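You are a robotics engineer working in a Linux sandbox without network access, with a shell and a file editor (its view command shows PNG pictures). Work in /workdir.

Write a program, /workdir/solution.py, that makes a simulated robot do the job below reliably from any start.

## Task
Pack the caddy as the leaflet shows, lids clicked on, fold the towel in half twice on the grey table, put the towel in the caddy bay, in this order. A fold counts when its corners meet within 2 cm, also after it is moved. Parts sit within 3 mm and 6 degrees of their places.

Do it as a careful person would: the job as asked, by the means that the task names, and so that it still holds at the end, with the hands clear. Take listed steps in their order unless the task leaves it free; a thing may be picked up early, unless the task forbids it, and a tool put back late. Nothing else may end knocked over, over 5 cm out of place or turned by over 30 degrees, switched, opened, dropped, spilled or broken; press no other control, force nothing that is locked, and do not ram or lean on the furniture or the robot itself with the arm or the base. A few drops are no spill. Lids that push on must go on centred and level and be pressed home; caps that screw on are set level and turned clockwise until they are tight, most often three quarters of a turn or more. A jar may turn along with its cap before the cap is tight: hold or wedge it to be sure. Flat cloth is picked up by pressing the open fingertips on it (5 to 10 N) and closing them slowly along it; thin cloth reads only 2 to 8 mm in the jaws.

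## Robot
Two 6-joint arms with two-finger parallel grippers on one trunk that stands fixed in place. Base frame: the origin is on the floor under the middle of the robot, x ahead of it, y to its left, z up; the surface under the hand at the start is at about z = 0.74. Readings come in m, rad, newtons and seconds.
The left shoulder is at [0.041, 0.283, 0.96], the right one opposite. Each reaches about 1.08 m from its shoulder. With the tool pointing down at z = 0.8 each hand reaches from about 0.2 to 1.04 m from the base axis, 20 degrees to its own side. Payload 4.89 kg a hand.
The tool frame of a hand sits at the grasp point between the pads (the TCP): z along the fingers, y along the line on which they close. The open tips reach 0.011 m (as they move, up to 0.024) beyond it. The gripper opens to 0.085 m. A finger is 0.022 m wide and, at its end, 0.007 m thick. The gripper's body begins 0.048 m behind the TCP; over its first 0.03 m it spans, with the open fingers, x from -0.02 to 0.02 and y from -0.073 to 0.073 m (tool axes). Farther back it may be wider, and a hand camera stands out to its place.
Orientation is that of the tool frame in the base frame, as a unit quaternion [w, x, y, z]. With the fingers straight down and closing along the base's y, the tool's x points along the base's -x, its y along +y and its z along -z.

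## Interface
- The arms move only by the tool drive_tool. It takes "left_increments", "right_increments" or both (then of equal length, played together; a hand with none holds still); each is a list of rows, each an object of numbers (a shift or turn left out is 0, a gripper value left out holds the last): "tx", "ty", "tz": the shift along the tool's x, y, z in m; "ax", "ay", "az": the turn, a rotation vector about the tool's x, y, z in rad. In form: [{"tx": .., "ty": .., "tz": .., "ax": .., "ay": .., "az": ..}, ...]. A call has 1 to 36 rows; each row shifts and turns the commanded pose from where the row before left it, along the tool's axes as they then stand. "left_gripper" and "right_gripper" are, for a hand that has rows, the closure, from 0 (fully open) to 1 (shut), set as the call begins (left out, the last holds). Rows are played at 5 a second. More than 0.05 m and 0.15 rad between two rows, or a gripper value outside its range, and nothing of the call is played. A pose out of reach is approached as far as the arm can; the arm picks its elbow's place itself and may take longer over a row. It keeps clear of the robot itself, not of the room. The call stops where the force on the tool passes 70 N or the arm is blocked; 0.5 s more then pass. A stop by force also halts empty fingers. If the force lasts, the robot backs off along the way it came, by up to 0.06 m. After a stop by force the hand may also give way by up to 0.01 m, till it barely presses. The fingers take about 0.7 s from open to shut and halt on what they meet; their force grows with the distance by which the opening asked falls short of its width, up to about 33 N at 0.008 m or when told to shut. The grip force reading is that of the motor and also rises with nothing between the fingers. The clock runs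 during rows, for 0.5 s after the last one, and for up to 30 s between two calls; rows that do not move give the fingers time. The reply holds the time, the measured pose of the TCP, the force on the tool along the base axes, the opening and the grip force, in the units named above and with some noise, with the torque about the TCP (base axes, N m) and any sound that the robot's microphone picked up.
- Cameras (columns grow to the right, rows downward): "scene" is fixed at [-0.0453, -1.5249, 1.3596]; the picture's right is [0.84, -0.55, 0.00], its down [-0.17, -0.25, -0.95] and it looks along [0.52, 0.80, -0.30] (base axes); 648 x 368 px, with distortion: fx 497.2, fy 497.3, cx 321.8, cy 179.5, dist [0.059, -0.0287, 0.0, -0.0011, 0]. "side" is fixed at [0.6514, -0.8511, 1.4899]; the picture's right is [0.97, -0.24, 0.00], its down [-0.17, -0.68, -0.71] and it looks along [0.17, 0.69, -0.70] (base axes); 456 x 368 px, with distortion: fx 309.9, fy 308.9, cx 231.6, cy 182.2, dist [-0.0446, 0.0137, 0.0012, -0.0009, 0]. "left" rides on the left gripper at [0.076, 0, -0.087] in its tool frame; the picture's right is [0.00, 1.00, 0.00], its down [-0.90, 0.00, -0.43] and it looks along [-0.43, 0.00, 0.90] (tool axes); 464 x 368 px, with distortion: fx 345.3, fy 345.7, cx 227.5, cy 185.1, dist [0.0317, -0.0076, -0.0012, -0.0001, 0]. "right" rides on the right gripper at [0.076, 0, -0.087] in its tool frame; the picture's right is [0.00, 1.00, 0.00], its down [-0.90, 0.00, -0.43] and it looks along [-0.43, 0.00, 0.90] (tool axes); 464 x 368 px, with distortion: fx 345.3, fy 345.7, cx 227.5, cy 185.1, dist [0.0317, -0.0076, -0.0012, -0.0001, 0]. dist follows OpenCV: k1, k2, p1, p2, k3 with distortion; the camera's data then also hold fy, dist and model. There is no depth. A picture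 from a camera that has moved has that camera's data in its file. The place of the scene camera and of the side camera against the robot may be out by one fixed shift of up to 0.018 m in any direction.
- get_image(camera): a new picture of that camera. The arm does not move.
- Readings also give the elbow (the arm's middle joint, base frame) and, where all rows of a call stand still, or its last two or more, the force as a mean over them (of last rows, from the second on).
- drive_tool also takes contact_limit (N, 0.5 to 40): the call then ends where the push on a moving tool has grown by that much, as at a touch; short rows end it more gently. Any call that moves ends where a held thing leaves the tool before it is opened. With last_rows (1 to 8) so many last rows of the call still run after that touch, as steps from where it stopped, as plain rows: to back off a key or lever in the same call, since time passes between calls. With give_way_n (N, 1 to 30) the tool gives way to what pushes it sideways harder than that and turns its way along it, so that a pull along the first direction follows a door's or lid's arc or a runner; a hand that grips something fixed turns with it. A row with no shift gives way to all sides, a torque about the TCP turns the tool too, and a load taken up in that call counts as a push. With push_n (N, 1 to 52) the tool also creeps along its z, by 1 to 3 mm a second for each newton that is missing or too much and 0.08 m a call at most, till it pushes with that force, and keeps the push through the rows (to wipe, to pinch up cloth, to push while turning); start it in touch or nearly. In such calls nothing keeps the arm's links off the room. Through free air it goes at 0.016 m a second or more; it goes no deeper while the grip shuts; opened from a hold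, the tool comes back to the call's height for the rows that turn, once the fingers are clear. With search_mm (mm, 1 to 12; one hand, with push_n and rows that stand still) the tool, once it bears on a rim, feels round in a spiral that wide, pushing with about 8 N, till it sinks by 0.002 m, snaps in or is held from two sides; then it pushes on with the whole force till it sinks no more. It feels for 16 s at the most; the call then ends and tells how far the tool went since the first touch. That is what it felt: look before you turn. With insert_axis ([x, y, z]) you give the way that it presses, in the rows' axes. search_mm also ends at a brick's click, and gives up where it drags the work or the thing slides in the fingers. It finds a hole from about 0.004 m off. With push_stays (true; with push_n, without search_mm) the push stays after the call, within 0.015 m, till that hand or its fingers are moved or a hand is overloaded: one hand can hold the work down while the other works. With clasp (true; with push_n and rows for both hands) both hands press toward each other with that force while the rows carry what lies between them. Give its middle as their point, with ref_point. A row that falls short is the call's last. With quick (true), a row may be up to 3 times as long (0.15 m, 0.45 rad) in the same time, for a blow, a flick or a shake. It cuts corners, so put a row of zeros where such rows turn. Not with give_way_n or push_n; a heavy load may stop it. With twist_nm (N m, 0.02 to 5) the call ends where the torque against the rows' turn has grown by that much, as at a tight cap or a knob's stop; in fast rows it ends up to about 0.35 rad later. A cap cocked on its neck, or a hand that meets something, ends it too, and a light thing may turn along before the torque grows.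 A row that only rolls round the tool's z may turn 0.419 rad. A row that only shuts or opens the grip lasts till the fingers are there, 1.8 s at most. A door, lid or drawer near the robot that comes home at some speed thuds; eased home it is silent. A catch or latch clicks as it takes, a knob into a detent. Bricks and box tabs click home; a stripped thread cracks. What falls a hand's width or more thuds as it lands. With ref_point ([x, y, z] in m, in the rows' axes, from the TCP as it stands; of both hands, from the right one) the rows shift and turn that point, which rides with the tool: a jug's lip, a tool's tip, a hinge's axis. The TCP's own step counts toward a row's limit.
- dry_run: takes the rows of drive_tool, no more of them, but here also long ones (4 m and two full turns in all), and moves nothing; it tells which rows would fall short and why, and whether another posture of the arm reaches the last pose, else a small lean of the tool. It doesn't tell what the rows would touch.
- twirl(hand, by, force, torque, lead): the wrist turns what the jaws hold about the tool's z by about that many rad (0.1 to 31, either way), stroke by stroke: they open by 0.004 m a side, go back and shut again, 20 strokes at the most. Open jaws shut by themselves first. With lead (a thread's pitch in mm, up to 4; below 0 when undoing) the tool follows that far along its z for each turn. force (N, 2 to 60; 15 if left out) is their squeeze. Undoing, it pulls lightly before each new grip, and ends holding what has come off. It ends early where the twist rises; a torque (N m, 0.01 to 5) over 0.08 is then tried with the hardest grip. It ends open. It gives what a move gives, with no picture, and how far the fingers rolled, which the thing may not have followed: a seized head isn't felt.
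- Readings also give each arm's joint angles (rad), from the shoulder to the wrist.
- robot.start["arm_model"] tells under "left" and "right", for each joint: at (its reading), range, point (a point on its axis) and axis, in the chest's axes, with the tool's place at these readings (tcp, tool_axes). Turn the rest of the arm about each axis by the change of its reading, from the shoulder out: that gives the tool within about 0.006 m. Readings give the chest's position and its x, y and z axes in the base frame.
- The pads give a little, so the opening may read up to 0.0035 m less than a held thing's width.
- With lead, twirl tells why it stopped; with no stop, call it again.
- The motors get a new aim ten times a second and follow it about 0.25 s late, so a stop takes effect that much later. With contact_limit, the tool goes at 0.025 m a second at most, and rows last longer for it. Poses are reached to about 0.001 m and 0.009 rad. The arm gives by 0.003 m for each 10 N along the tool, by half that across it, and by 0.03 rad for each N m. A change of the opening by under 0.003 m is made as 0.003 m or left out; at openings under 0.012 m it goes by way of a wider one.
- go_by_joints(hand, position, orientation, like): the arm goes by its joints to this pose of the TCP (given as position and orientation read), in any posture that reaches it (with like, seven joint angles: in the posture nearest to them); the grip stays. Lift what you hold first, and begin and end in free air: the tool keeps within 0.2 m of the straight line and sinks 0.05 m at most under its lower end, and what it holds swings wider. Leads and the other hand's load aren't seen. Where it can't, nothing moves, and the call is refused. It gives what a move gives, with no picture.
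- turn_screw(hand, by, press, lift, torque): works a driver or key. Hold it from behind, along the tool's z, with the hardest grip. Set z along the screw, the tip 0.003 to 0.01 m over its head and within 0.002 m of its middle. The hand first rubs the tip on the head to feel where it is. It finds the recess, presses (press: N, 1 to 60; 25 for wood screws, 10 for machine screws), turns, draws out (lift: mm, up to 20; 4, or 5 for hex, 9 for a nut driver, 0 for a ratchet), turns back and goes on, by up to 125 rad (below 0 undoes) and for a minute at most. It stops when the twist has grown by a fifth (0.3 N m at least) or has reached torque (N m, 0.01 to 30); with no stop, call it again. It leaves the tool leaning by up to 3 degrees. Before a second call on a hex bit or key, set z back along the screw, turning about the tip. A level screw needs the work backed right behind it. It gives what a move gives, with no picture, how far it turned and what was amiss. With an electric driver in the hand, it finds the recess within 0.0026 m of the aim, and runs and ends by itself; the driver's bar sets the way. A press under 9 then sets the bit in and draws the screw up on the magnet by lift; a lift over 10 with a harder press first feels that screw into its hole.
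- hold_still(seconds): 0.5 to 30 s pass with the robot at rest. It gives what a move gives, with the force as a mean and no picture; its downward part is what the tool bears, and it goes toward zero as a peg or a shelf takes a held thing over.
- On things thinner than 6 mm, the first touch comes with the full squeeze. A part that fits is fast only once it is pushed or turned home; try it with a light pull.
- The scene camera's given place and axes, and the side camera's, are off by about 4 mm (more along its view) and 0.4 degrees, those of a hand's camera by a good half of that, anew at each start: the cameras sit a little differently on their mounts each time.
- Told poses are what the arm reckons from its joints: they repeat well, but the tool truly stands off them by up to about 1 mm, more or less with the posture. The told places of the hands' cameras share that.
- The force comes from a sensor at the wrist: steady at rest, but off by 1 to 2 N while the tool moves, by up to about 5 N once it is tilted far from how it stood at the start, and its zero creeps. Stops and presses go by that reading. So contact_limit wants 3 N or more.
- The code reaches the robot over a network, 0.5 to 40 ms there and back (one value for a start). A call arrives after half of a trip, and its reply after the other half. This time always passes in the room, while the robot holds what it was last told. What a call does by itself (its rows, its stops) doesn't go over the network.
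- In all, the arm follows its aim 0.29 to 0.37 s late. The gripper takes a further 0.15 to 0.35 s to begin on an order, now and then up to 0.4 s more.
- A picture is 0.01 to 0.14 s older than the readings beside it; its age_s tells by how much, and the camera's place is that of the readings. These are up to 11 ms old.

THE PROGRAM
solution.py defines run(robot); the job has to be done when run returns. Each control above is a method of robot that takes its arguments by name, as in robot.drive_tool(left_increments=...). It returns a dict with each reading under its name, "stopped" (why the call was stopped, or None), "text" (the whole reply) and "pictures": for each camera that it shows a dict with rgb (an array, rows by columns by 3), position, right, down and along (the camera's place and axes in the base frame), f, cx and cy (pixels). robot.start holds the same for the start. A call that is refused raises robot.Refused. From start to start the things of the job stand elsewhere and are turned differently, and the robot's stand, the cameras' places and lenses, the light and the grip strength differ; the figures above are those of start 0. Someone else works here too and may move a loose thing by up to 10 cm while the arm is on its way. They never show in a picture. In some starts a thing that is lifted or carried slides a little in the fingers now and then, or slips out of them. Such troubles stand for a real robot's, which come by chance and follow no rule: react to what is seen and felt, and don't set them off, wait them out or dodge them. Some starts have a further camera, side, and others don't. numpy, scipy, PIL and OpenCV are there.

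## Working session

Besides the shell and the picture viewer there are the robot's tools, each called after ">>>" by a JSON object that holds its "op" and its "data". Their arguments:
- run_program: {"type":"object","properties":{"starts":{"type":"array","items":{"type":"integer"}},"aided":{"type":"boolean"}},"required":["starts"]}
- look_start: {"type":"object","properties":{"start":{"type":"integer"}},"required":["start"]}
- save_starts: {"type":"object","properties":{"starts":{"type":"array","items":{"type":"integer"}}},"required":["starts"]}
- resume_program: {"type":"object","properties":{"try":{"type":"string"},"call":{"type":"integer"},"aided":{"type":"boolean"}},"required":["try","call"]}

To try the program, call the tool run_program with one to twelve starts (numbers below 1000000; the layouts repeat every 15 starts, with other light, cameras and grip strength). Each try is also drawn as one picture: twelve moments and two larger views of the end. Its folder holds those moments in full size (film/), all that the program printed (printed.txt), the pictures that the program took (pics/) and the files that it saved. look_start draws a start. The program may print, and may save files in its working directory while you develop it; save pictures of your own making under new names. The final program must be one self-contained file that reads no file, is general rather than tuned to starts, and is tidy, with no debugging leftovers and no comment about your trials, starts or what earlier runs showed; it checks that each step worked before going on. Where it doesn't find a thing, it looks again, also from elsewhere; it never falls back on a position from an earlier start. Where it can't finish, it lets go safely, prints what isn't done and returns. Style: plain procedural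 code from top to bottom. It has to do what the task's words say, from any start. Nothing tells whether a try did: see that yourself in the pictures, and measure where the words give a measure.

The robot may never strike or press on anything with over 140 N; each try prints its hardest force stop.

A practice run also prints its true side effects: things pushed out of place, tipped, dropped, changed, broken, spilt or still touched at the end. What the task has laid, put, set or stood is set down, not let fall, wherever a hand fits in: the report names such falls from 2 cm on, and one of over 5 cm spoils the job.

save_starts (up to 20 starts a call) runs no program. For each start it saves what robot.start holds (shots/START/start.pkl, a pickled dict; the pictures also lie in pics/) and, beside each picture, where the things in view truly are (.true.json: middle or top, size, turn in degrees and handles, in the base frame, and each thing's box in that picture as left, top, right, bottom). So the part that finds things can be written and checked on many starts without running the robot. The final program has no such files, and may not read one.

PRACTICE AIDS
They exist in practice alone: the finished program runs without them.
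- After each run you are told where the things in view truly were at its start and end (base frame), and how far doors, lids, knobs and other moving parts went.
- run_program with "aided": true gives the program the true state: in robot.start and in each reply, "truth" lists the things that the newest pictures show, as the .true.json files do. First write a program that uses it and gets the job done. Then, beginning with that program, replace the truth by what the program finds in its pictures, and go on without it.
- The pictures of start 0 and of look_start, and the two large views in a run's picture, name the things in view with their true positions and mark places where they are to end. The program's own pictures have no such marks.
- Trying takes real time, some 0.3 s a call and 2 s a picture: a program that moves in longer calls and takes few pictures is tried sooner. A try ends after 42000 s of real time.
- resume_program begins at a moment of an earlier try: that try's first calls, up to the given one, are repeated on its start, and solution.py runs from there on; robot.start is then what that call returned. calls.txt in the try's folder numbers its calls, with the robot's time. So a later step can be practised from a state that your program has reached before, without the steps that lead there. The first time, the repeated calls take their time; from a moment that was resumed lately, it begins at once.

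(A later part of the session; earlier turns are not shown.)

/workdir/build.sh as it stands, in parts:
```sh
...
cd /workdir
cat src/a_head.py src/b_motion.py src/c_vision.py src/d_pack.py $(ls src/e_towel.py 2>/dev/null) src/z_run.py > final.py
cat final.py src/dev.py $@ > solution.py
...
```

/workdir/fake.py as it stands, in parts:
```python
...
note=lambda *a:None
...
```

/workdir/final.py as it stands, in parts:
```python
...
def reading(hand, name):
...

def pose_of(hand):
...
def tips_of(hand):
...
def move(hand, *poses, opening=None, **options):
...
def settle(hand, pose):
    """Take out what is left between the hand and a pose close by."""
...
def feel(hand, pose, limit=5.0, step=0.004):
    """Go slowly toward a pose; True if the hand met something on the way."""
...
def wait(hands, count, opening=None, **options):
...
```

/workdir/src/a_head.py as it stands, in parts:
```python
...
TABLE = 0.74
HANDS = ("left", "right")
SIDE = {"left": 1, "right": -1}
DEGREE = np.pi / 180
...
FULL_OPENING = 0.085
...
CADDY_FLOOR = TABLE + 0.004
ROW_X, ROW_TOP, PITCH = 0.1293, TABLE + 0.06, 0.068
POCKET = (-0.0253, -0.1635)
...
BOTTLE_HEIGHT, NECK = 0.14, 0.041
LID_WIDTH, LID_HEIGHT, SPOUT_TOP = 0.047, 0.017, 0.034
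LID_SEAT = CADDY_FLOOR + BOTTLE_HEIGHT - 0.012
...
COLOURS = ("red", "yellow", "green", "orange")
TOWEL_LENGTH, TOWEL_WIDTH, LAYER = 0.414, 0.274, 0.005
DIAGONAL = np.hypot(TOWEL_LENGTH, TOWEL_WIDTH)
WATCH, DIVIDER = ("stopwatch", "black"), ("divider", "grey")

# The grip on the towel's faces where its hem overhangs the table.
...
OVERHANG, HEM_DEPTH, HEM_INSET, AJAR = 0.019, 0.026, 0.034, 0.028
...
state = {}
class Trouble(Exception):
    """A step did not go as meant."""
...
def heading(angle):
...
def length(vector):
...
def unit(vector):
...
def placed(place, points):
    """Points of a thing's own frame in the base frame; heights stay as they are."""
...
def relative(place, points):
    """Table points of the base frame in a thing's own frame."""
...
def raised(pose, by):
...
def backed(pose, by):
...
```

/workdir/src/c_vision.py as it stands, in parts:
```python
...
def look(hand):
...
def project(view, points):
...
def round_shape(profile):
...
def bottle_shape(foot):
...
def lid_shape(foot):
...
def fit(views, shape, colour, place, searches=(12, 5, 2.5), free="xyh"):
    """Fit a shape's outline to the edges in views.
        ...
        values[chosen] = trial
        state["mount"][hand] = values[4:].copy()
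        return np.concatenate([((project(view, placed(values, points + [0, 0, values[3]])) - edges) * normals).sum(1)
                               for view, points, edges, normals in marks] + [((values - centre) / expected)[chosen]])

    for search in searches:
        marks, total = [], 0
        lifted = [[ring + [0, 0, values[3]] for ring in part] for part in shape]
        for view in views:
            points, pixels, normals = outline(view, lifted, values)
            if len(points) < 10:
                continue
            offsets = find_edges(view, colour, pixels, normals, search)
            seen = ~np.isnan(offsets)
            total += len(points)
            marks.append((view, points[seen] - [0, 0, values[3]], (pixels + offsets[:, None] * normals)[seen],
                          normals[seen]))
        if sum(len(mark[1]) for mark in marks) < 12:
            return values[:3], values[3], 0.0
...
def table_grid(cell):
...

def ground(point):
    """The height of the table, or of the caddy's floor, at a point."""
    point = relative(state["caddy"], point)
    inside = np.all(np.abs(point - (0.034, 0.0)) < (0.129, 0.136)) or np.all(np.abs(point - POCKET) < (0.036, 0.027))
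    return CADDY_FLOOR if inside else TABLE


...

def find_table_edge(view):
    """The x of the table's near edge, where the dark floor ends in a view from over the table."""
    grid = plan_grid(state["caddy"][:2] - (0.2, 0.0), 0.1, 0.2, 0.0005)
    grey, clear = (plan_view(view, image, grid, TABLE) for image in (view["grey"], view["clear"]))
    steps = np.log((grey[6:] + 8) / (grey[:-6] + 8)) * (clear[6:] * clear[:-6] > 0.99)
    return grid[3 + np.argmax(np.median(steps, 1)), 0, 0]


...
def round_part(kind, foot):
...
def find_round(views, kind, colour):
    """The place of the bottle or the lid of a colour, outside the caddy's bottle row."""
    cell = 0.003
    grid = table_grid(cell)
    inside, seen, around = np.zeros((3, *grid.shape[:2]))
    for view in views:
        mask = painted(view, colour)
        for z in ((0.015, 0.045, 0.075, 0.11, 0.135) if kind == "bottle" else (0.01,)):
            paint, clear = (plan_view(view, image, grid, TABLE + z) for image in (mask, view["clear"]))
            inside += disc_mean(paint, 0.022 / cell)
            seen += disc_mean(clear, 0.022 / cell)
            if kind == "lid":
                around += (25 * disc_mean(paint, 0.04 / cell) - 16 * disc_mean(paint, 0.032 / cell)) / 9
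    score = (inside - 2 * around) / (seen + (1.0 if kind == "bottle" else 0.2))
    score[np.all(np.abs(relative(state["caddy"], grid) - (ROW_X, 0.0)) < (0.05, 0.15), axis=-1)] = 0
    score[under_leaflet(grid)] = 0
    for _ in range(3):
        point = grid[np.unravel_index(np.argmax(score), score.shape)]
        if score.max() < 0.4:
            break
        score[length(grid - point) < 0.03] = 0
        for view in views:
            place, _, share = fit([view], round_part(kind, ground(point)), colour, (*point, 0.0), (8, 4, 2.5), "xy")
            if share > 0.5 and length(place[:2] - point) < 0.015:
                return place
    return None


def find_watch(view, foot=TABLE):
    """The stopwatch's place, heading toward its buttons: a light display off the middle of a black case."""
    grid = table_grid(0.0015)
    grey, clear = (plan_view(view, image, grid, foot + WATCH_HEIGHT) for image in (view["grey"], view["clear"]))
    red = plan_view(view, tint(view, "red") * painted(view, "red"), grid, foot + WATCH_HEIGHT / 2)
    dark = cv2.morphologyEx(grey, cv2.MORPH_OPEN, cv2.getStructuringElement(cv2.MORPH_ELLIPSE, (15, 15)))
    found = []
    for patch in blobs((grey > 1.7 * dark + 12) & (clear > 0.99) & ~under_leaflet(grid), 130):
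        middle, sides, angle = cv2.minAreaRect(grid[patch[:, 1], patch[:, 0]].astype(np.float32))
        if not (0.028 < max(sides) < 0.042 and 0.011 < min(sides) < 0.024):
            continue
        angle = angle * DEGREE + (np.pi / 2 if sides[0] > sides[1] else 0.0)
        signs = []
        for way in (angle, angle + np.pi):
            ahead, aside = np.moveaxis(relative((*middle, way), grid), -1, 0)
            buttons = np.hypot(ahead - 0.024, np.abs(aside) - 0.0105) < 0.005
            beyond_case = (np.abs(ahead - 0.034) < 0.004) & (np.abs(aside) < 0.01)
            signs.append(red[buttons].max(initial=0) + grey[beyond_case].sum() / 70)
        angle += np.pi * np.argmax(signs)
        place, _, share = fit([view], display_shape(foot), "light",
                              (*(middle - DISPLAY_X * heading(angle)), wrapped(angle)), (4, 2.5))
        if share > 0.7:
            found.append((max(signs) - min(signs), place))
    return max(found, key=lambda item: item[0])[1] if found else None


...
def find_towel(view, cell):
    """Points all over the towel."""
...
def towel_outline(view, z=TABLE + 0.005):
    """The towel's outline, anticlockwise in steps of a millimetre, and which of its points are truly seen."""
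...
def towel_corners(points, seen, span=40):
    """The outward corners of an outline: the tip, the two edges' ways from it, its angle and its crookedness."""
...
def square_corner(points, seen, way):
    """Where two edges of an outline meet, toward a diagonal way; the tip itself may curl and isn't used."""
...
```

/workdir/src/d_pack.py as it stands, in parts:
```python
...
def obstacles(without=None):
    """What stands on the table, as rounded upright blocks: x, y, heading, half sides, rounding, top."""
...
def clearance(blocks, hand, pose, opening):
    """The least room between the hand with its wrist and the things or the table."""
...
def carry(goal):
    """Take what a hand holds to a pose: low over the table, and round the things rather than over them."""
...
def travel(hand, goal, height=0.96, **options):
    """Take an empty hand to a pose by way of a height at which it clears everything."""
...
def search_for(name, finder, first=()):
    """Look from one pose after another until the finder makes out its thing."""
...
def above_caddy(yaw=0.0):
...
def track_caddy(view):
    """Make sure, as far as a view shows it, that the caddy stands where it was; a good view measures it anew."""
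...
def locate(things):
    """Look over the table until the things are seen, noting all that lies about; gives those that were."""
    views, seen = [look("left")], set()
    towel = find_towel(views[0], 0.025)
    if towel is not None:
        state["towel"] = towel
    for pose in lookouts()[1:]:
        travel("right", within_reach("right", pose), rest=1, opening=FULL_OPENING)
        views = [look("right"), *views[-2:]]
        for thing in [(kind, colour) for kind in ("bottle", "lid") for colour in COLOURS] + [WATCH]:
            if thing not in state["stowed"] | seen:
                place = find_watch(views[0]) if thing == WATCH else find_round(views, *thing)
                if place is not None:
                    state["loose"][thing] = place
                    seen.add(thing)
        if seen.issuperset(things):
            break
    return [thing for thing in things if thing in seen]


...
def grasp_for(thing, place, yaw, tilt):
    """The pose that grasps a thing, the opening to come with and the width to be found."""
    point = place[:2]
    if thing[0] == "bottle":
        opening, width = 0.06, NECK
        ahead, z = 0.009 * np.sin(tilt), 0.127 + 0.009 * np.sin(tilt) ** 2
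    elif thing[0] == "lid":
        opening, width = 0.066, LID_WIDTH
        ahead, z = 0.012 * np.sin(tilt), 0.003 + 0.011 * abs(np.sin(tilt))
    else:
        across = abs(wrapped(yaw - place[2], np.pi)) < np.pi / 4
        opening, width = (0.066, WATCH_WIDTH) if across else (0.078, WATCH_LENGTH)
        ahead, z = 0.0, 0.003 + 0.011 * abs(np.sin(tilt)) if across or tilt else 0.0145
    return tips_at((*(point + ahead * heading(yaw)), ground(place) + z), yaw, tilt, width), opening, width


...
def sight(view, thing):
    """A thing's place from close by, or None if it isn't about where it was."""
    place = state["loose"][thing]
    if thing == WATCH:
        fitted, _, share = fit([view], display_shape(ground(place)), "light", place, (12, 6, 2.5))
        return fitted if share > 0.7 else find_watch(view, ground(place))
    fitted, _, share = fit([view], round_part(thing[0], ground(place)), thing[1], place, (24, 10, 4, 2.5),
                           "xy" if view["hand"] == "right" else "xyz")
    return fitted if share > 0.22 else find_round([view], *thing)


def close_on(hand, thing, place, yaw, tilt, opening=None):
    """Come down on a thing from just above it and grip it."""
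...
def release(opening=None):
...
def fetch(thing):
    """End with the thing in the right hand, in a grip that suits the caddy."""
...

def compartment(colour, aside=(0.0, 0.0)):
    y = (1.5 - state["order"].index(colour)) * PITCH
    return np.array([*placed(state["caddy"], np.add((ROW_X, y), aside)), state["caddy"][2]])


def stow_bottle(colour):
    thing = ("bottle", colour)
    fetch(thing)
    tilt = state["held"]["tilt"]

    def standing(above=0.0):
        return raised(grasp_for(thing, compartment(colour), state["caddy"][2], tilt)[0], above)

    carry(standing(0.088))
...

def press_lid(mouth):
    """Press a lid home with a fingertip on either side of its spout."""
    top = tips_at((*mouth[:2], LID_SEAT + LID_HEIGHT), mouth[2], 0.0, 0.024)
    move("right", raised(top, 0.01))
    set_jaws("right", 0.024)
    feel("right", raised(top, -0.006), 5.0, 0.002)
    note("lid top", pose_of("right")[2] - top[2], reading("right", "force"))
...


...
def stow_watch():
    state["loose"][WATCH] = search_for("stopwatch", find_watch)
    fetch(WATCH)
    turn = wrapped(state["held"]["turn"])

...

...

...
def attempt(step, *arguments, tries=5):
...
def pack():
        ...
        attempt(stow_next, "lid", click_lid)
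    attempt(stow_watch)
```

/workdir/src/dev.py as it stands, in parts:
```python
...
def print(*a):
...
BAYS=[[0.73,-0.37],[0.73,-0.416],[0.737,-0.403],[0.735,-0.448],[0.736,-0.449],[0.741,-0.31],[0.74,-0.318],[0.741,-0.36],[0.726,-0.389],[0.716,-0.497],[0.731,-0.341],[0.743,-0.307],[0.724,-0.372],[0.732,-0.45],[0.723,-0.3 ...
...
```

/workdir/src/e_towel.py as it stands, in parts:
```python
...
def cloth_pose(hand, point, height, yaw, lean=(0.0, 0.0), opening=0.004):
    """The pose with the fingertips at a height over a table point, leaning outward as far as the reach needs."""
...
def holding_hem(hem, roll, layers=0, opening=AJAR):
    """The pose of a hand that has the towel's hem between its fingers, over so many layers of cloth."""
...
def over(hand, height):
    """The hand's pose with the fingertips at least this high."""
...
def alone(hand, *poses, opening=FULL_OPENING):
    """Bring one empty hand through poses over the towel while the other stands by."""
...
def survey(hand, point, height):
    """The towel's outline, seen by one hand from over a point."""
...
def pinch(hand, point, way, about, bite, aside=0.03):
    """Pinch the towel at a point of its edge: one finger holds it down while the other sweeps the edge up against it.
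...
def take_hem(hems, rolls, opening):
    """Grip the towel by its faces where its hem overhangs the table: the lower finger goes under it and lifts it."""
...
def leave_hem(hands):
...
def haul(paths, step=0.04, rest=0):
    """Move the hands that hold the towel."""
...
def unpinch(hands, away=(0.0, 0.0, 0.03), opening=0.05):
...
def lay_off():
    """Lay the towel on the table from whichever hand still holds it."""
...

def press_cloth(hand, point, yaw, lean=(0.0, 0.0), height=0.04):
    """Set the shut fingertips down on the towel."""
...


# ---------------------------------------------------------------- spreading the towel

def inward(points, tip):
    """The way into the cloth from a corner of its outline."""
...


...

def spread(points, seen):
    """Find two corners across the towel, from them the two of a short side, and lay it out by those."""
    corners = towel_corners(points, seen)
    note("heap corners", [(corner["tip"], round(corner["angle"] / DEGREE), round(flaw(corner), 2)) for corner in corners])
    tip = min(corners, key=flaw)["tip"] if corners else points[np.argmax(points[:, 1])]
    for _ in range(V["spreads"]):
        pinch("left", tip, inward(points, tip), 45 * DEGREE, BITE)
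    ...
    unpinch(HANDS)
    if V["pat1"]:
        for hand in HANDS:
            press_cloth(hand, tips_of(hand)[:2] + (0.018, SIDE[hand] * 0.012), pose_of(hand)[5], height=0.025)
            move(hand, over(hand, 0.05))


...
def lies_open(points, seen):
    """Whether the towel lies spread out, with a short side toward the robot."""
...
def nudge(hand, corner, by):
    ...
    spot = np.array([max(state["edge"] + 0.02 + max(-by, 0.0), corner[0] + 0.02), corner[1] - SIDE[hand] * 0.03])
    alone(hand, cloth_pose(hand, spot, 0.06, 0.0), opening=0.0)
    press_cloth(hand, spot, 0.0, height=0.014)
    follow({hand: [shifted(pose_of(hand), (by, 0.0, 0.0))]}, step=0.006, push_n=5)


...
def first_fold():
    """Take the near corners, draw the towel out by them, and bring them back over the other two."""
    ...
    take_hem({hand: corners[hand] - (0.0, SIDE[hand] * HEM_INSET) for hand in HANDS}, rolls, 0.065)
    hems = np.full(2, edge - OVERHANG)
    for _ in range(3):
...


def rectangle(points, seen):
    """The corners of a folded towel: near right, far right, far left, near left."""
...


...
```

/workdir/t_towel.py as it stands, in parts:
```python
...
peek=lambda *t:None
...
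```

View /workdir/v/a.png

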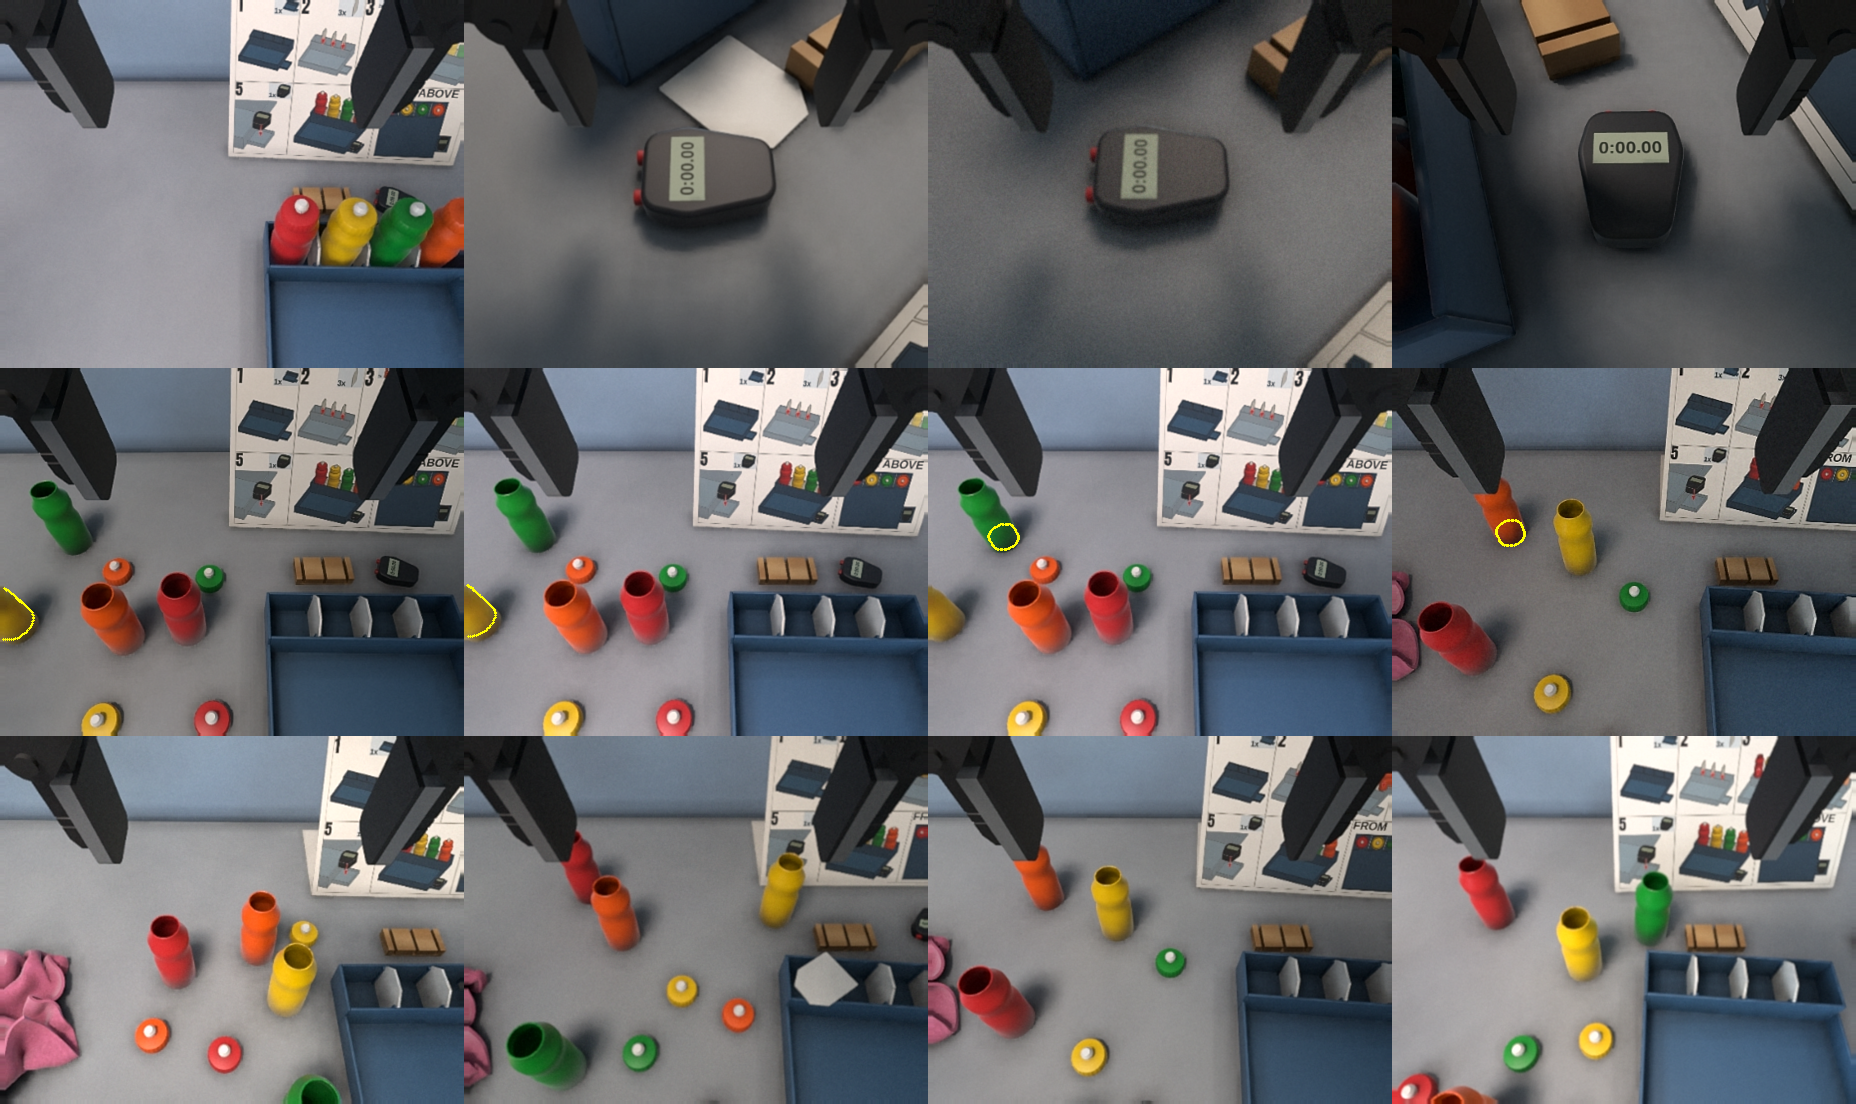

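```bash
cd /workdir && cp src/e_towel.py v/e_towel_015.py && cp src/d_pack.py v/d_pack_015.py && cp src/c_vision.py v/c_vision_015.py && python3 - <<'E'
import re
def sub(f,a,b,n=1):
    s=open(f).read(); assert s.count(a)>=1,(f,a); assert n==0 or s.count(a)==n,(f,a,s.count(a)); open(f,'w').write(s.replace(a,b))
A,C,D,T='src/a_head.py','src/c_vision.py','src/d_pack.py','src/e_towel.py'
sub(A,'ROW_X, ROW_TOP, PITCH = 0.1293,','ROW_X, ROW_TOP, PITCH = 0.1286,')
sub(A,'WATCH, DIVIDER = ("stopwatch", "black"), ("divider", "grey")','WATCH, DIVIDER = ("stopwatch", "black"), ("divider", "grey")\nBOTTLES, LIDS = ([(kind, colour) for colour in COLOURS] for kind in ("bottle", "lid"))')
sub(C,'''def find_table_edge(view):''','''def past_bottles(view):
    """The view without what the bottles, where they are known, hide in it."""
    clear = view["clear"].copy()
    for thing in BOTTLES:
        place = compartment(thing[1]) if thing in state["stowed"] else state["loose"].get(thing)
        if place is not None:
            top = LID_SEAT + LID_HEIGHT if ("lid", thing[1]) in state["stowed"] else CADDY_FLOOR + BOTTLE_HEIGHT
            corners = project(view, placed(place, np.concatenate(round_shape([(0.032, TABLE), (0.032, top)])[0])))
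            cv2.fillConvexPoly(clear, cv2.convexHull(np.clip(corners, -9999, 9999).astype(np.int32)), 0)
    return {**view, "clear": clear}


def find_table_edge(view):''')
sub(C,'''def ground(point):''','''def compartment(colour, aside=(0.0, 0.0)):
    """The place of a bottle in the caddy's row."""
    y = (1.5 - state["order"].index(colour)) * PITCH
    return np.array([*placed(state["caddy"], np.add((ROW_X, y), aside)), state["caddy"][2]])


def ground(point):''')
sub(D,'''def compartment(colour, aside=(0.0, 0.0)):
    y = (1.5 - state["order"].index(colour)) * PITCH
    return np.array([*placed(state["caddy"], np.add((ROW_X, y), aside)), state["caddy"][2]])


''','')
sub(C,'''    cell = 0.003
    grid = table_grid(cell)
    inside,''','''    cell = 0.003
    grid = table_grid(cell)
    views = [past_bottles(view) if kind == "lid" else view for view in views]
    inside,''')
sub(C,'''        for view in views:
            place, _, share = fit([view], round_part(kind, ground(point)), colour, (*point, 0.0), (8, 4, 2.5), "xy")
            if share > 0.5 and''','''        shape = round_part(kind, ground(point))
        for view in sorted(views, key=lambda view: -len(outline(view, shape, (*point, 0.0))[0])):
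            place, _, share = fit([view], shape, colour, (*point, 0.0), (8, 4, 2.5), "xy")
            if share > 0.5 and''')
sub(C,'''    grid = table_grid(0.0015)
    grey, clear =''','''    view, grid = past_bottles(view), table_grid(0.0015)
    grey, clear =''')
sub(C,'''        if not (0.028 < max(sides) < 0.042 and 0.011 < min(sides) < 0.024):
            continue''','''        if not (0.028 < max(sides) < 0.042 and 0.011 < min(sides) < 0.024) or clear[length(grid - middle) < 0.035].mean() < 0.9:
            continue''')
sub(D,'''        for thing in [(kind, colour) for kind in ("bottle", "lid") for colour in COLOURS] + [WATCH]:''','''        for thing in [*BOTTLES, *LIDS, WATCH]:''')
sub(D,'''        if seen.issuperset(things):
            break''','''        if seen.issuperset(things) and state["stowed"].union(state["loose"]).issuperset([*BOTTLES, *LIDS, WATCH]):
            break''')
sub(D,'''        return fitted if share > 0.7 else find_watch(view, ground(place))''','''        found = find_watch(view, ground(place))
        return found if share < 0.7 or found is not None and length((found - fitted)[:2]) < 0.03 else fitted''')
sub(D,'''        opening, width = 0.06, NECK
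''','''        width = LID_WIDTH if ("lid", thing[1]) in state["stowed"] else NECK
        opening = 0.06
''')
s=open(D).read()
a=s.index('def stow_bottle'); b=s.index('def press_lid')
s=s[:a]+'''def bottle_offset(view, colour):
    """How far a bottle stands from the middle of its compartment."""
    shape = bottle_shape(CADDY_FLOOR)[-4:]
    if ("lid", colour) in state["stowed"]:
        shape = bottle_shape(CADDY_FLOOR)[7:-2] + lid_shape(LID_SEAT)
    place, _, share = fit([view], shape, colour, compartment(colour), (14, 5, 2.5), "xy")
    note("bottle off", colour, relative(compartment(colour), place), share)
    return relative(compartment(colour), place) * (share > 0.25)


def shift_bottle(colour, off, aim, tilt):
    """Slide a bottle that stands off the middle of its compartment to where it is aimed."""
    thing, place = ("bottle", colour), compartment(colour, off)
    close_on("right", thing, place, place[2], tilt, 0.058)
    goal = grasp_for(thing, compartment(colour, aim), place[2], tilt)[0]
    move("right", raised(pose_of("right"), 0.0015), raised(goal, 0.0015), rest=1)
    settle("right", raised(goal, 0.0015))
    feel("right", raised(goal, -0.004), 4.0, 0.002)
    release()
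    move("right", backed(goal, 0.045), rest=1)


def stow_bottle(colour):
    thing = ("bottle", colour)
    fetch(thing)
    tilt = state["held"]["tilt"]

    def standing(above=0.0):
        return raised(grasp_for(thing, compartment(colour), state["caddy"][2], tilt)[0], above)

    carry(standing(0.088))
    track_caddy(look("right"))
    move("right", standing(0.086))
    feel("right", standing(-0.008), 4.0, 0.005)
    note("bottle short", pose_of("right")[2] - standing()[2], reading("right", "force"))
    if pose_of("right")[2] > standing(0.015)[2]:
        move("right", standing(0.088), step=0.02)
        raise Trouble("the bottle doesn't go into its compartment")
    release(0.054)
    state["stowed"].add(thing)
    move("right", backed(standing(), 0.045), rest=1)
    off = state["mouth"][colour] = bottle_offset(look("right"), colour)
    if length(off) > 0.0022:
        shift_bottle(colour, off, -0.3 * off, tilt)
        state["mouth"][colour] = bottle_offset(look("right"), colour)


def centre_bottles():
    """Measure the closed bottles against the caddy, and slide those that have strayed to the middle."""
    aims = {}
    for last in (False, False, False, True):
        travel("right", above_caddy(), rest=1, opening=FULL_OPENING)
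        view = look("right")
        track_caddy(view)
        offsets = {colour: bottle_offset(view, colour) for colour in COLOURS}
        strayed = [colour for colour in COLOURS if length(offsets[colour]) > 0.0016]
        if last or not strayed:
            return
        for colour in strayed:
            aims[colour] = aims[colour] - 0.7 * offsets[colour] if colour in aims else np.zeros(2)
            move("right", raised(grasp_for(("bottle", colour), compartment(colour), state["caddy"][2], 0.0)[0], 0.07))
            shift_bottle(colour, offsets[colour], aims[colour], 0.0)


'''+s[b:]
s=s.replace('''    attempt(stow_watch)
''','''    attempt(centre_bottles)
    attempt(stow_watch)
''')
s=s.replace('''    state["loose"][WATCH] = search_for("stopwatch", find_watch)
''','''    if not locate([WATCH]):
        raise Trouble("can't find the stopwatch")
''')
open(D,'w').write(s)

# towel
s=open(T).read()
a=s.index('def press_cloth'); b=s.index('# ---------------------------------------------------------------- spreading')
s=s[:a]+s[b:]
s=s.replace('''    if V["pat1"]:
        for hand in HANDS:
            press_cloth(hand, tips_of(hand)[:2] + (0.018, SIDE[hand] * 0.012), pose_of(hand)[5], height=0.025)
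            move(hand, over(hand, 0.05))
''','')
s=s.replace('''    alone(hand, cloth_pose(hand, spot, 0.06, 0.0), opening=0.0)
    press_cloth(hand, spot, 0.0, height=0.014)
''','''    alone(hand, *(cloth_pose(hand, spot, height, 0.0) for height in (0.06, 0.03, 0.014)), opening=0.0)
    feel(hand, cloth_pose(hand, spot, -0.001, 0.0), 4.0)
''')
s=s.replace('''def spread(points, seen):
    """Find two corners across the towel, from them the two of a short side, and lay it out by those."""
    corners = towel_corners(points, seen)
''','''def spread(points, seen, setbacks):
    """Find two corners across the towel, from them the two of a short side, and lay it out by those."""
    corners = sorted(towel_corners(points, seen), key=flaw)
''')
s=s.replace('tip = min(corners, key=flaw)["tip"] if corners else points[np.argmax(points[:, 1])]','tip = corners[setbacks // 2 % len(corners)]["tip"] if corners else points[np.argmax(points[:, 1])]')
s=s.replace('range(V["spreads"])','range(3)')
s=s.replace('hems = np.full(2, edge - OVERHANG)','hems = np.full(2, edge - OVERHANG + 0.008)')
s=s.replace('''def inward(points, tip):''','''def pull_out(points):
    """Lift the towel out of the caddy by its middle and lay it on the table."""
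    caddy = state["caddy"]
    spot = placed(caddy, np.clip(relative(caddy, points.mean(0)), (-0.05, -0.085), (0.02, 0.085)))
    alone("right", *(cloth_pose("right", spot, height, caddy[2]) for height in (0.25, 0.08)), opening=0.06)
    feel("right", cloth_pose("right", spot, 0.004, caddy[2], opening=0.06), 6.0)
    for width in (0.04, 0.02, 0.0):
        wait(["right"], 2, width, push_n=7)
    state["pinching"].add("right")
    haul({"right": [over("right", 0.08), cloth_pose("right", spot - (0.04, 0.0), 0.5, 0.0)]}, 0.02)
    lay_off()


def inward(points, tip):''')
a=s.index('def rectangle')
s=s[:a]+'''def rectangle(points, seen, width):
    """The corners of the folded towel, which is to be this wide: near right, far right, far left, near left."""
    corners = np.array([square_corner(points, seen, way) for way in ((-1, -1), (1, -1), (1, 1), (-1, 1))])
    sides = length(corners - np.roll(corners, -1, 0))
    note("rectangle", sides, cv2.contourArea(points.astype(np.float32)), corners.tolist())
    if np.any(np.abs(sides - (0.213, width + 0.008, 0.213, width + 0.004)) > (0.02, 0.02, 0.02, 0.014)):
        raise Trouble("the towel's corners don't meet")
    return corners


def second_fold(corners):
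    """Turn the left half of the folded towel over onto the right half, like a page."""
    near_right, far_right, far_left, near_left = corners
    leftward, away = unit(near_left - near_right), unit(far_left - near_left)
    inset, depth = V["inset2"], 0.022
    move("right", over("right", 0.3))
    take_hem({"left": near_left - inset * leftward}, {"left": np.pi / 2}, 0.07)
    for bite in (0.04, 0.046, 0.052):
        pinch("right", far_left - depth * away, -leftward, 0.0, bite, 0.006)
        if reading("right", "opening") > 0.0055:
            break
        unpinch(["right"], opening=bite + 0.025)
    else:
        raise Trouble("can't pinch both layers of the towel")
    goals = {"left": holding_hem(near_right + inset * leftward, -np.pi / 2, 2),
             "right": cloth_pose("right", far_right - depth * away + (bite - 0.002) * leftward, 0.024, pose_of("right")[5],
                                 15 * DEGREE * leftward)}
    paths = {}
    for hand, goal in goals.items():
        start = pose_of(hand)
        bow = np.array([-0.008 * (hand == "right"), 0.0, 0.39 * abs(goal[1] - start[1]), 0.0, 0.0, 0.0])
        paths[hand] = []
        for angle in np.linspace(0, np.pi, 13)[1:]:
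            pose = start + (1 - np.cos(angle)) / 2 * (goal - start) + np.sin(angle) * bow
            pose[5] = start[5] + angle / np.pi * (goal - start)[5]
            paths[hand].append(pose)
    haul(paths, rest=1)
    peek("over")
    unpinch(["right"], (*(-0.055 * leftward), 0.02), bite + 0.01)
    move("right", over("right", 0.15))
    peek("far let go", ["right"])
    leave_hem(["left"])


def stow_towel(corners):
    """Take the folded towel by its hem and draw it over the wall into the bay, the same side up."""
    caddy, inset = state["caddy"], V["offset"]
    take_hem({"right": corners[0] + inset * unit(corners[3] - corners[0])}, {"right": -np.pi / 2}, 0.08)
    y, lean = tips_of("right")[1], V["tilt3"] * DEGREE * heading(caddy[2] + np.pi / 2)

    def in_bay(along, height, share):
        return cloth_pose("right", placed(caddy, (TOWEL_WIDTH / 4 - 0.005 - inset, along)), height, caddy[2], share * lean)

    low = 0.02
    while clearance(obstacles(), "right", in_bay(-0.073, low, 1.0), 0.032) < 0.003:
        low += 0.002
    note("low", low)
    haul({"right": [cloth_pose("right", (state["edge"] + 0.025, y), 0.09, -np.pi / 2, (45 * DEGREE, 0.0)),
                    cloth_pose("right", (state["edge"] + 0.085, y), 0.21, -np.pi / 2),
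                    in_bay(max(relative(caddy, (0.7, y))[1], 0.22), 0.22, 0.0)]}, 0.03, 1)
    stops = [(0.19, 0.2, 0.2), (0.1, 0.16, 0.6), (0.03, 0.12, 0.9), (-0.04, low + 0.025, 1.0), (-0.073, low, 1.0)]
    haul({"right": [in_bay(*stop) for stop in stops]}, 0.02, 1)
    peek("in bay")
    state["pinching"] = set()
    wait(["right"], 1, 0.032)
    move("right", raised(backed(pose_of("right"), 0.05), 0.005), step=0.012)
    travel("right", above_caddy(), rest=1, opening=FULL_OPENING)
    points, seen = towel_outline(look("right"), TABLE + 0.015)
    peek("end", ["right"])
    across, along = relative(caddy, points).T
    rectangle(np.c_[along, -across], seen, TOWEL_WIDTH / 2)
    if np.abs(across).max() > 0.106 or np.abs(along).max() > 0.146:
        raise Trouble("the towel hangs over the bay's wall")


V = {}


def do_towel():
    k = (int(np.argmin(length(np.array(BAYS) - state["bay0"]))) + 6) % 15
    V.update(inset2=(0.022, 0.028)[k % 2], offset=(0.03, 0.042)[k // 2 % 2], tilt3=(45, 35)[k // 4 % 2], again=k % 6 == 0)
    state["middle"] = y = max(0.02, placed(state["caddy"], [(-0.096, 0.1375), (0.165, 0.1375)])[:, 1].max() + 0.24)
    note("variant", k, V, "middle", y)
    x, setbacks = state["edge"] + 0.03, 0
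    for _ in range(6):
        try:
            where = search_for("towel", lambda view: find_towel(view, 0.01)) if setbacks else state["towel"]
            if relative(state["caddy"], where)[:, 1].min() < 0.14:
                pull_out(where)
                peek("pulled out")
                where = np.array([[x, y + 0.05]])
            outline = survey("left", (x, where[:, 1].mean()), 0.48)
            state["towel"] = np.array([[x, y + 0.05]])
            peek("survey", ["left"])
            if not lies_open(*outline):
                spread(*outline, setbacks)
                continue
            first_fold()
            corners = rectangle(*survey("right", (x, y), 0.24), TOWEL_WIDTH)
            peek("fold1", ["right"])
            second_fold(corners)
            corners = rectangle(*survey("right", (x, y - 0.07), 0.18), TOWEL_WIDTH / 2)
            peek("fold2", ["right"])
            stow_towel(corners)
            if V.pop("again", False):
                raise Trouble("practice: once more")
            return
        except Trouble as trouble:
            print("Trying again:", trouble)
            setbacks += 1
            lay_off()
'''
open(T,'w').write(s)
E
cat t_towel.py; cat fake.py | head -80
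```

```text
exec(open('/workdir/fake.py').read())
peek=lambda *t:None
def poly(c):
    c=np.array(c,float); p=loop(c,0.001); return p,np.ones(len(p),bool)
def look(h): return h
stage=[0]
def edge_near(hand,point,way,aside): return np.array(point)
def towel_outline(view,z=0):
    f=sys._getframe(1).f_code.co_name; y=state['middle']
    if f=='trail': return poly([(.82,y+.38),(.66,y+.16),(.69,y-.07),(.84,y+.11)])
    if f=='first_fold' or f=='<listcomp>': return poly([(.576,y-.137),(.78,y-.137),(.78,y+.137),(.576,y+.137)])
    if f=='lay_triangle':
        h=tips_of('left')[:2]; return poly([h,h+(-.21,-.12),h+(-.02,-.42)])
    stage[0]+=1
    A=np.array(state['tw']['own_corners'])[3,:2]; n=.572
    return poly([None,[A,A+(.02,-.2),A+(.3,-.2),A+(.25,.0)],[(n+.02,y-.137),(n+.414,y-.137),(n+.414,y+.137),(n,y+.137)],[(n+.02,y-.137),(n+.414,y-.137),(n+.414,y+.137),(n+.02,y+.137)],[(n,y-.137),(n+.414,y-.137),(n+.414,y+.137),(n,y+.137)],[(n,y-.137),(n+.21,y-.137),(n+.21,y+.137),(n,y+.137)],
       [(n,y-.137),(n+.21,y-.137),(n+.21,y),(n,y)],placed(state['caddy'],[(-.075,-.105),(.065,-.105),(.065,.105),(-.075,.105)])][stage[0]])
def q4(h,p):
    last,mid,first=wrist_joints(h,p); o=first-PAN_AXIS[h]; d=length(o); fw=unit(o*[1,1,0])
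    a=np.arctan2(length(o[:2]),o[2]); q1=a-np.arccos(np.clip((.4277**2+d*d-.392**2)/(2*.4277*d),-1,1)); q3=np.pi-np.arccos(np.clip((.4277**2+.392**2-d*d)/(2*.4277*.392),-1,1))
    z=tool_axes(p)[:,2]; return q1+q3+np.arctan2(z@fw,-z[2])
print('model check',q4('right',backed(np.array([.552,-.06,.7313,70*DEGREE,0,np.pi/2]),tip_reach(0))),4.33)
for s in (0,9,11,4,7,2,5,14):
    layout(s); state['stowed']={(k,c) for k in('bottle','lid') for c in COLOURS}; state['loose']={}
    state['pinching']=set(); state['edge']=.595; stage[0]=0; BAYS=[[9,9]]*s+[state['bay0']]; LOG.clear(); do_towel()
    B=obstacles(); B=B[B[:,6]!=TABLE+.05]
    room=min((clearance(B,h,p,0.03),h,tuple(p.round(3).tolist())) for h,p,_ in LOG[40:] if p[1]<state['middle']-.05 and p[0]>.65 and p[2]>.8)
    print(s,round(state['middle'],3),round(state['robot'].t),'max q4',round(max(q4(h,p) for h,p,_ in LOG),2),stage,room)
# kinematic stand-in: catches coding errors and reach problems offline (no physics, no real pictures)
import json,sys,time,pickle
import numpy as np
src=open('/workdir/final.py').read()
exec(src); np.set_printoptions(precision=3,suppress=True,linewidth=200)
note=lambda *a:None
LOG=[]
class Fake:
    def __init__(s):
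        s.p={'left':np.array([.58,.21,1.06]),'right':np.array([.68,-.38,1.04])}; s.R={h:POINTING_DOWN.copy() for h in HANDS}; s.o={h:.085 for h in HANDS}; s.t=0; s.start=s.rep()
    def rep(s):
        r={'text':'heard: snap','stopped':None,'t':s.t}
        for h in HANDS:
            x,y,z,w=Rotation.from_matrix(s.R[h]).as_quat(); r.update({h+'_position':s.p[h].copy(),h+'_orientation':[w,x,y,z],h+'_opening':s.o[h],h+'_force':[0,0,0]})
        return r
    def drive_tool(s,**k):
        n=0
        for h in HANDS:
            if h+'_gripper' in k:
                s.o[h]=.085*(1-k[h+'_gripper'])
                if len(k[h+'_increments'])==1 and s.o[h]<.06 and round(s.o[h]+.008,4) in (NECK,LID_WIDTH,WATCH_LENGTH,WATCH_WIDTH): s.o[h]+=.008
                if s.o[h]<.002: s.o[h]=.003
            rows=k.get(h+'_increments',[]); n=max(n,len(rows))
            for r in rows:
                d=np.array([r.get(a,0) for a in('tx','ty','tz')]); a=np.array([r.get(a,0) for a in('ax','ay','az')])
                assert length(d)<=.05 and length(a)<=.15,(d,a)
                s.p[h]=s.p[h]+s.R[h]@d; s.R[h]=s.R[h]@Rotation.from_rotvec(a).as_matrix()
                state['reply']=s.rep(); pose=pose_of(h); LOG.append((h,pose,state['held'] and state['held']['thing']))
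                if spare_reach(h,pose)<0: print('  out of reach',h,pose,spare_reach(h,pose),sys._getframe(4).f_code.co_name)
        s.t+=n*.2+.5
        return s.rep()
def layout(s):
    T=json.load(open(f'/workdir/shots/{s}/pics/000_scene.true.json'))['things']; g=lambda n:[x for x in T if x['name']==n]
    b=g('caddy bay')[0]; robot=Fake(); state.clear()
    state.update(robot=robot,reply=robot.start,heard='',held=None,mouth={},order=list(COLOURS),caddy=np.array([*b['top'][:2],np.radians(b['yaw']+90)]),rack=np.array([*g('caddy divider')[1]['centre'][:2],0]),stowed=set(),loose={})
    tw=g('towel')[0]; cs=np.array(tw['corners'])[:,:2]; state['towel']=np.concatenate([np.linspace(a,b,8) for a,b in zip(cs,np.roll(cs,1,0))]); state['tw']=tw; state['bay0']=np.array(b['top'][:2])
    for k,n in(('bottle','sports bottle'),('lid','bottle lid')):
        for c,x in zip(COLOURS,g(n)): state['loose'][k,c]=np.array([*x['centre'][:2],0])
    w=g('black stopwatch')[0]; state['loose'][WATCH]=np.array([*w['centre'][:2],wrapped(np.radians(w['yaw']+90))])
```

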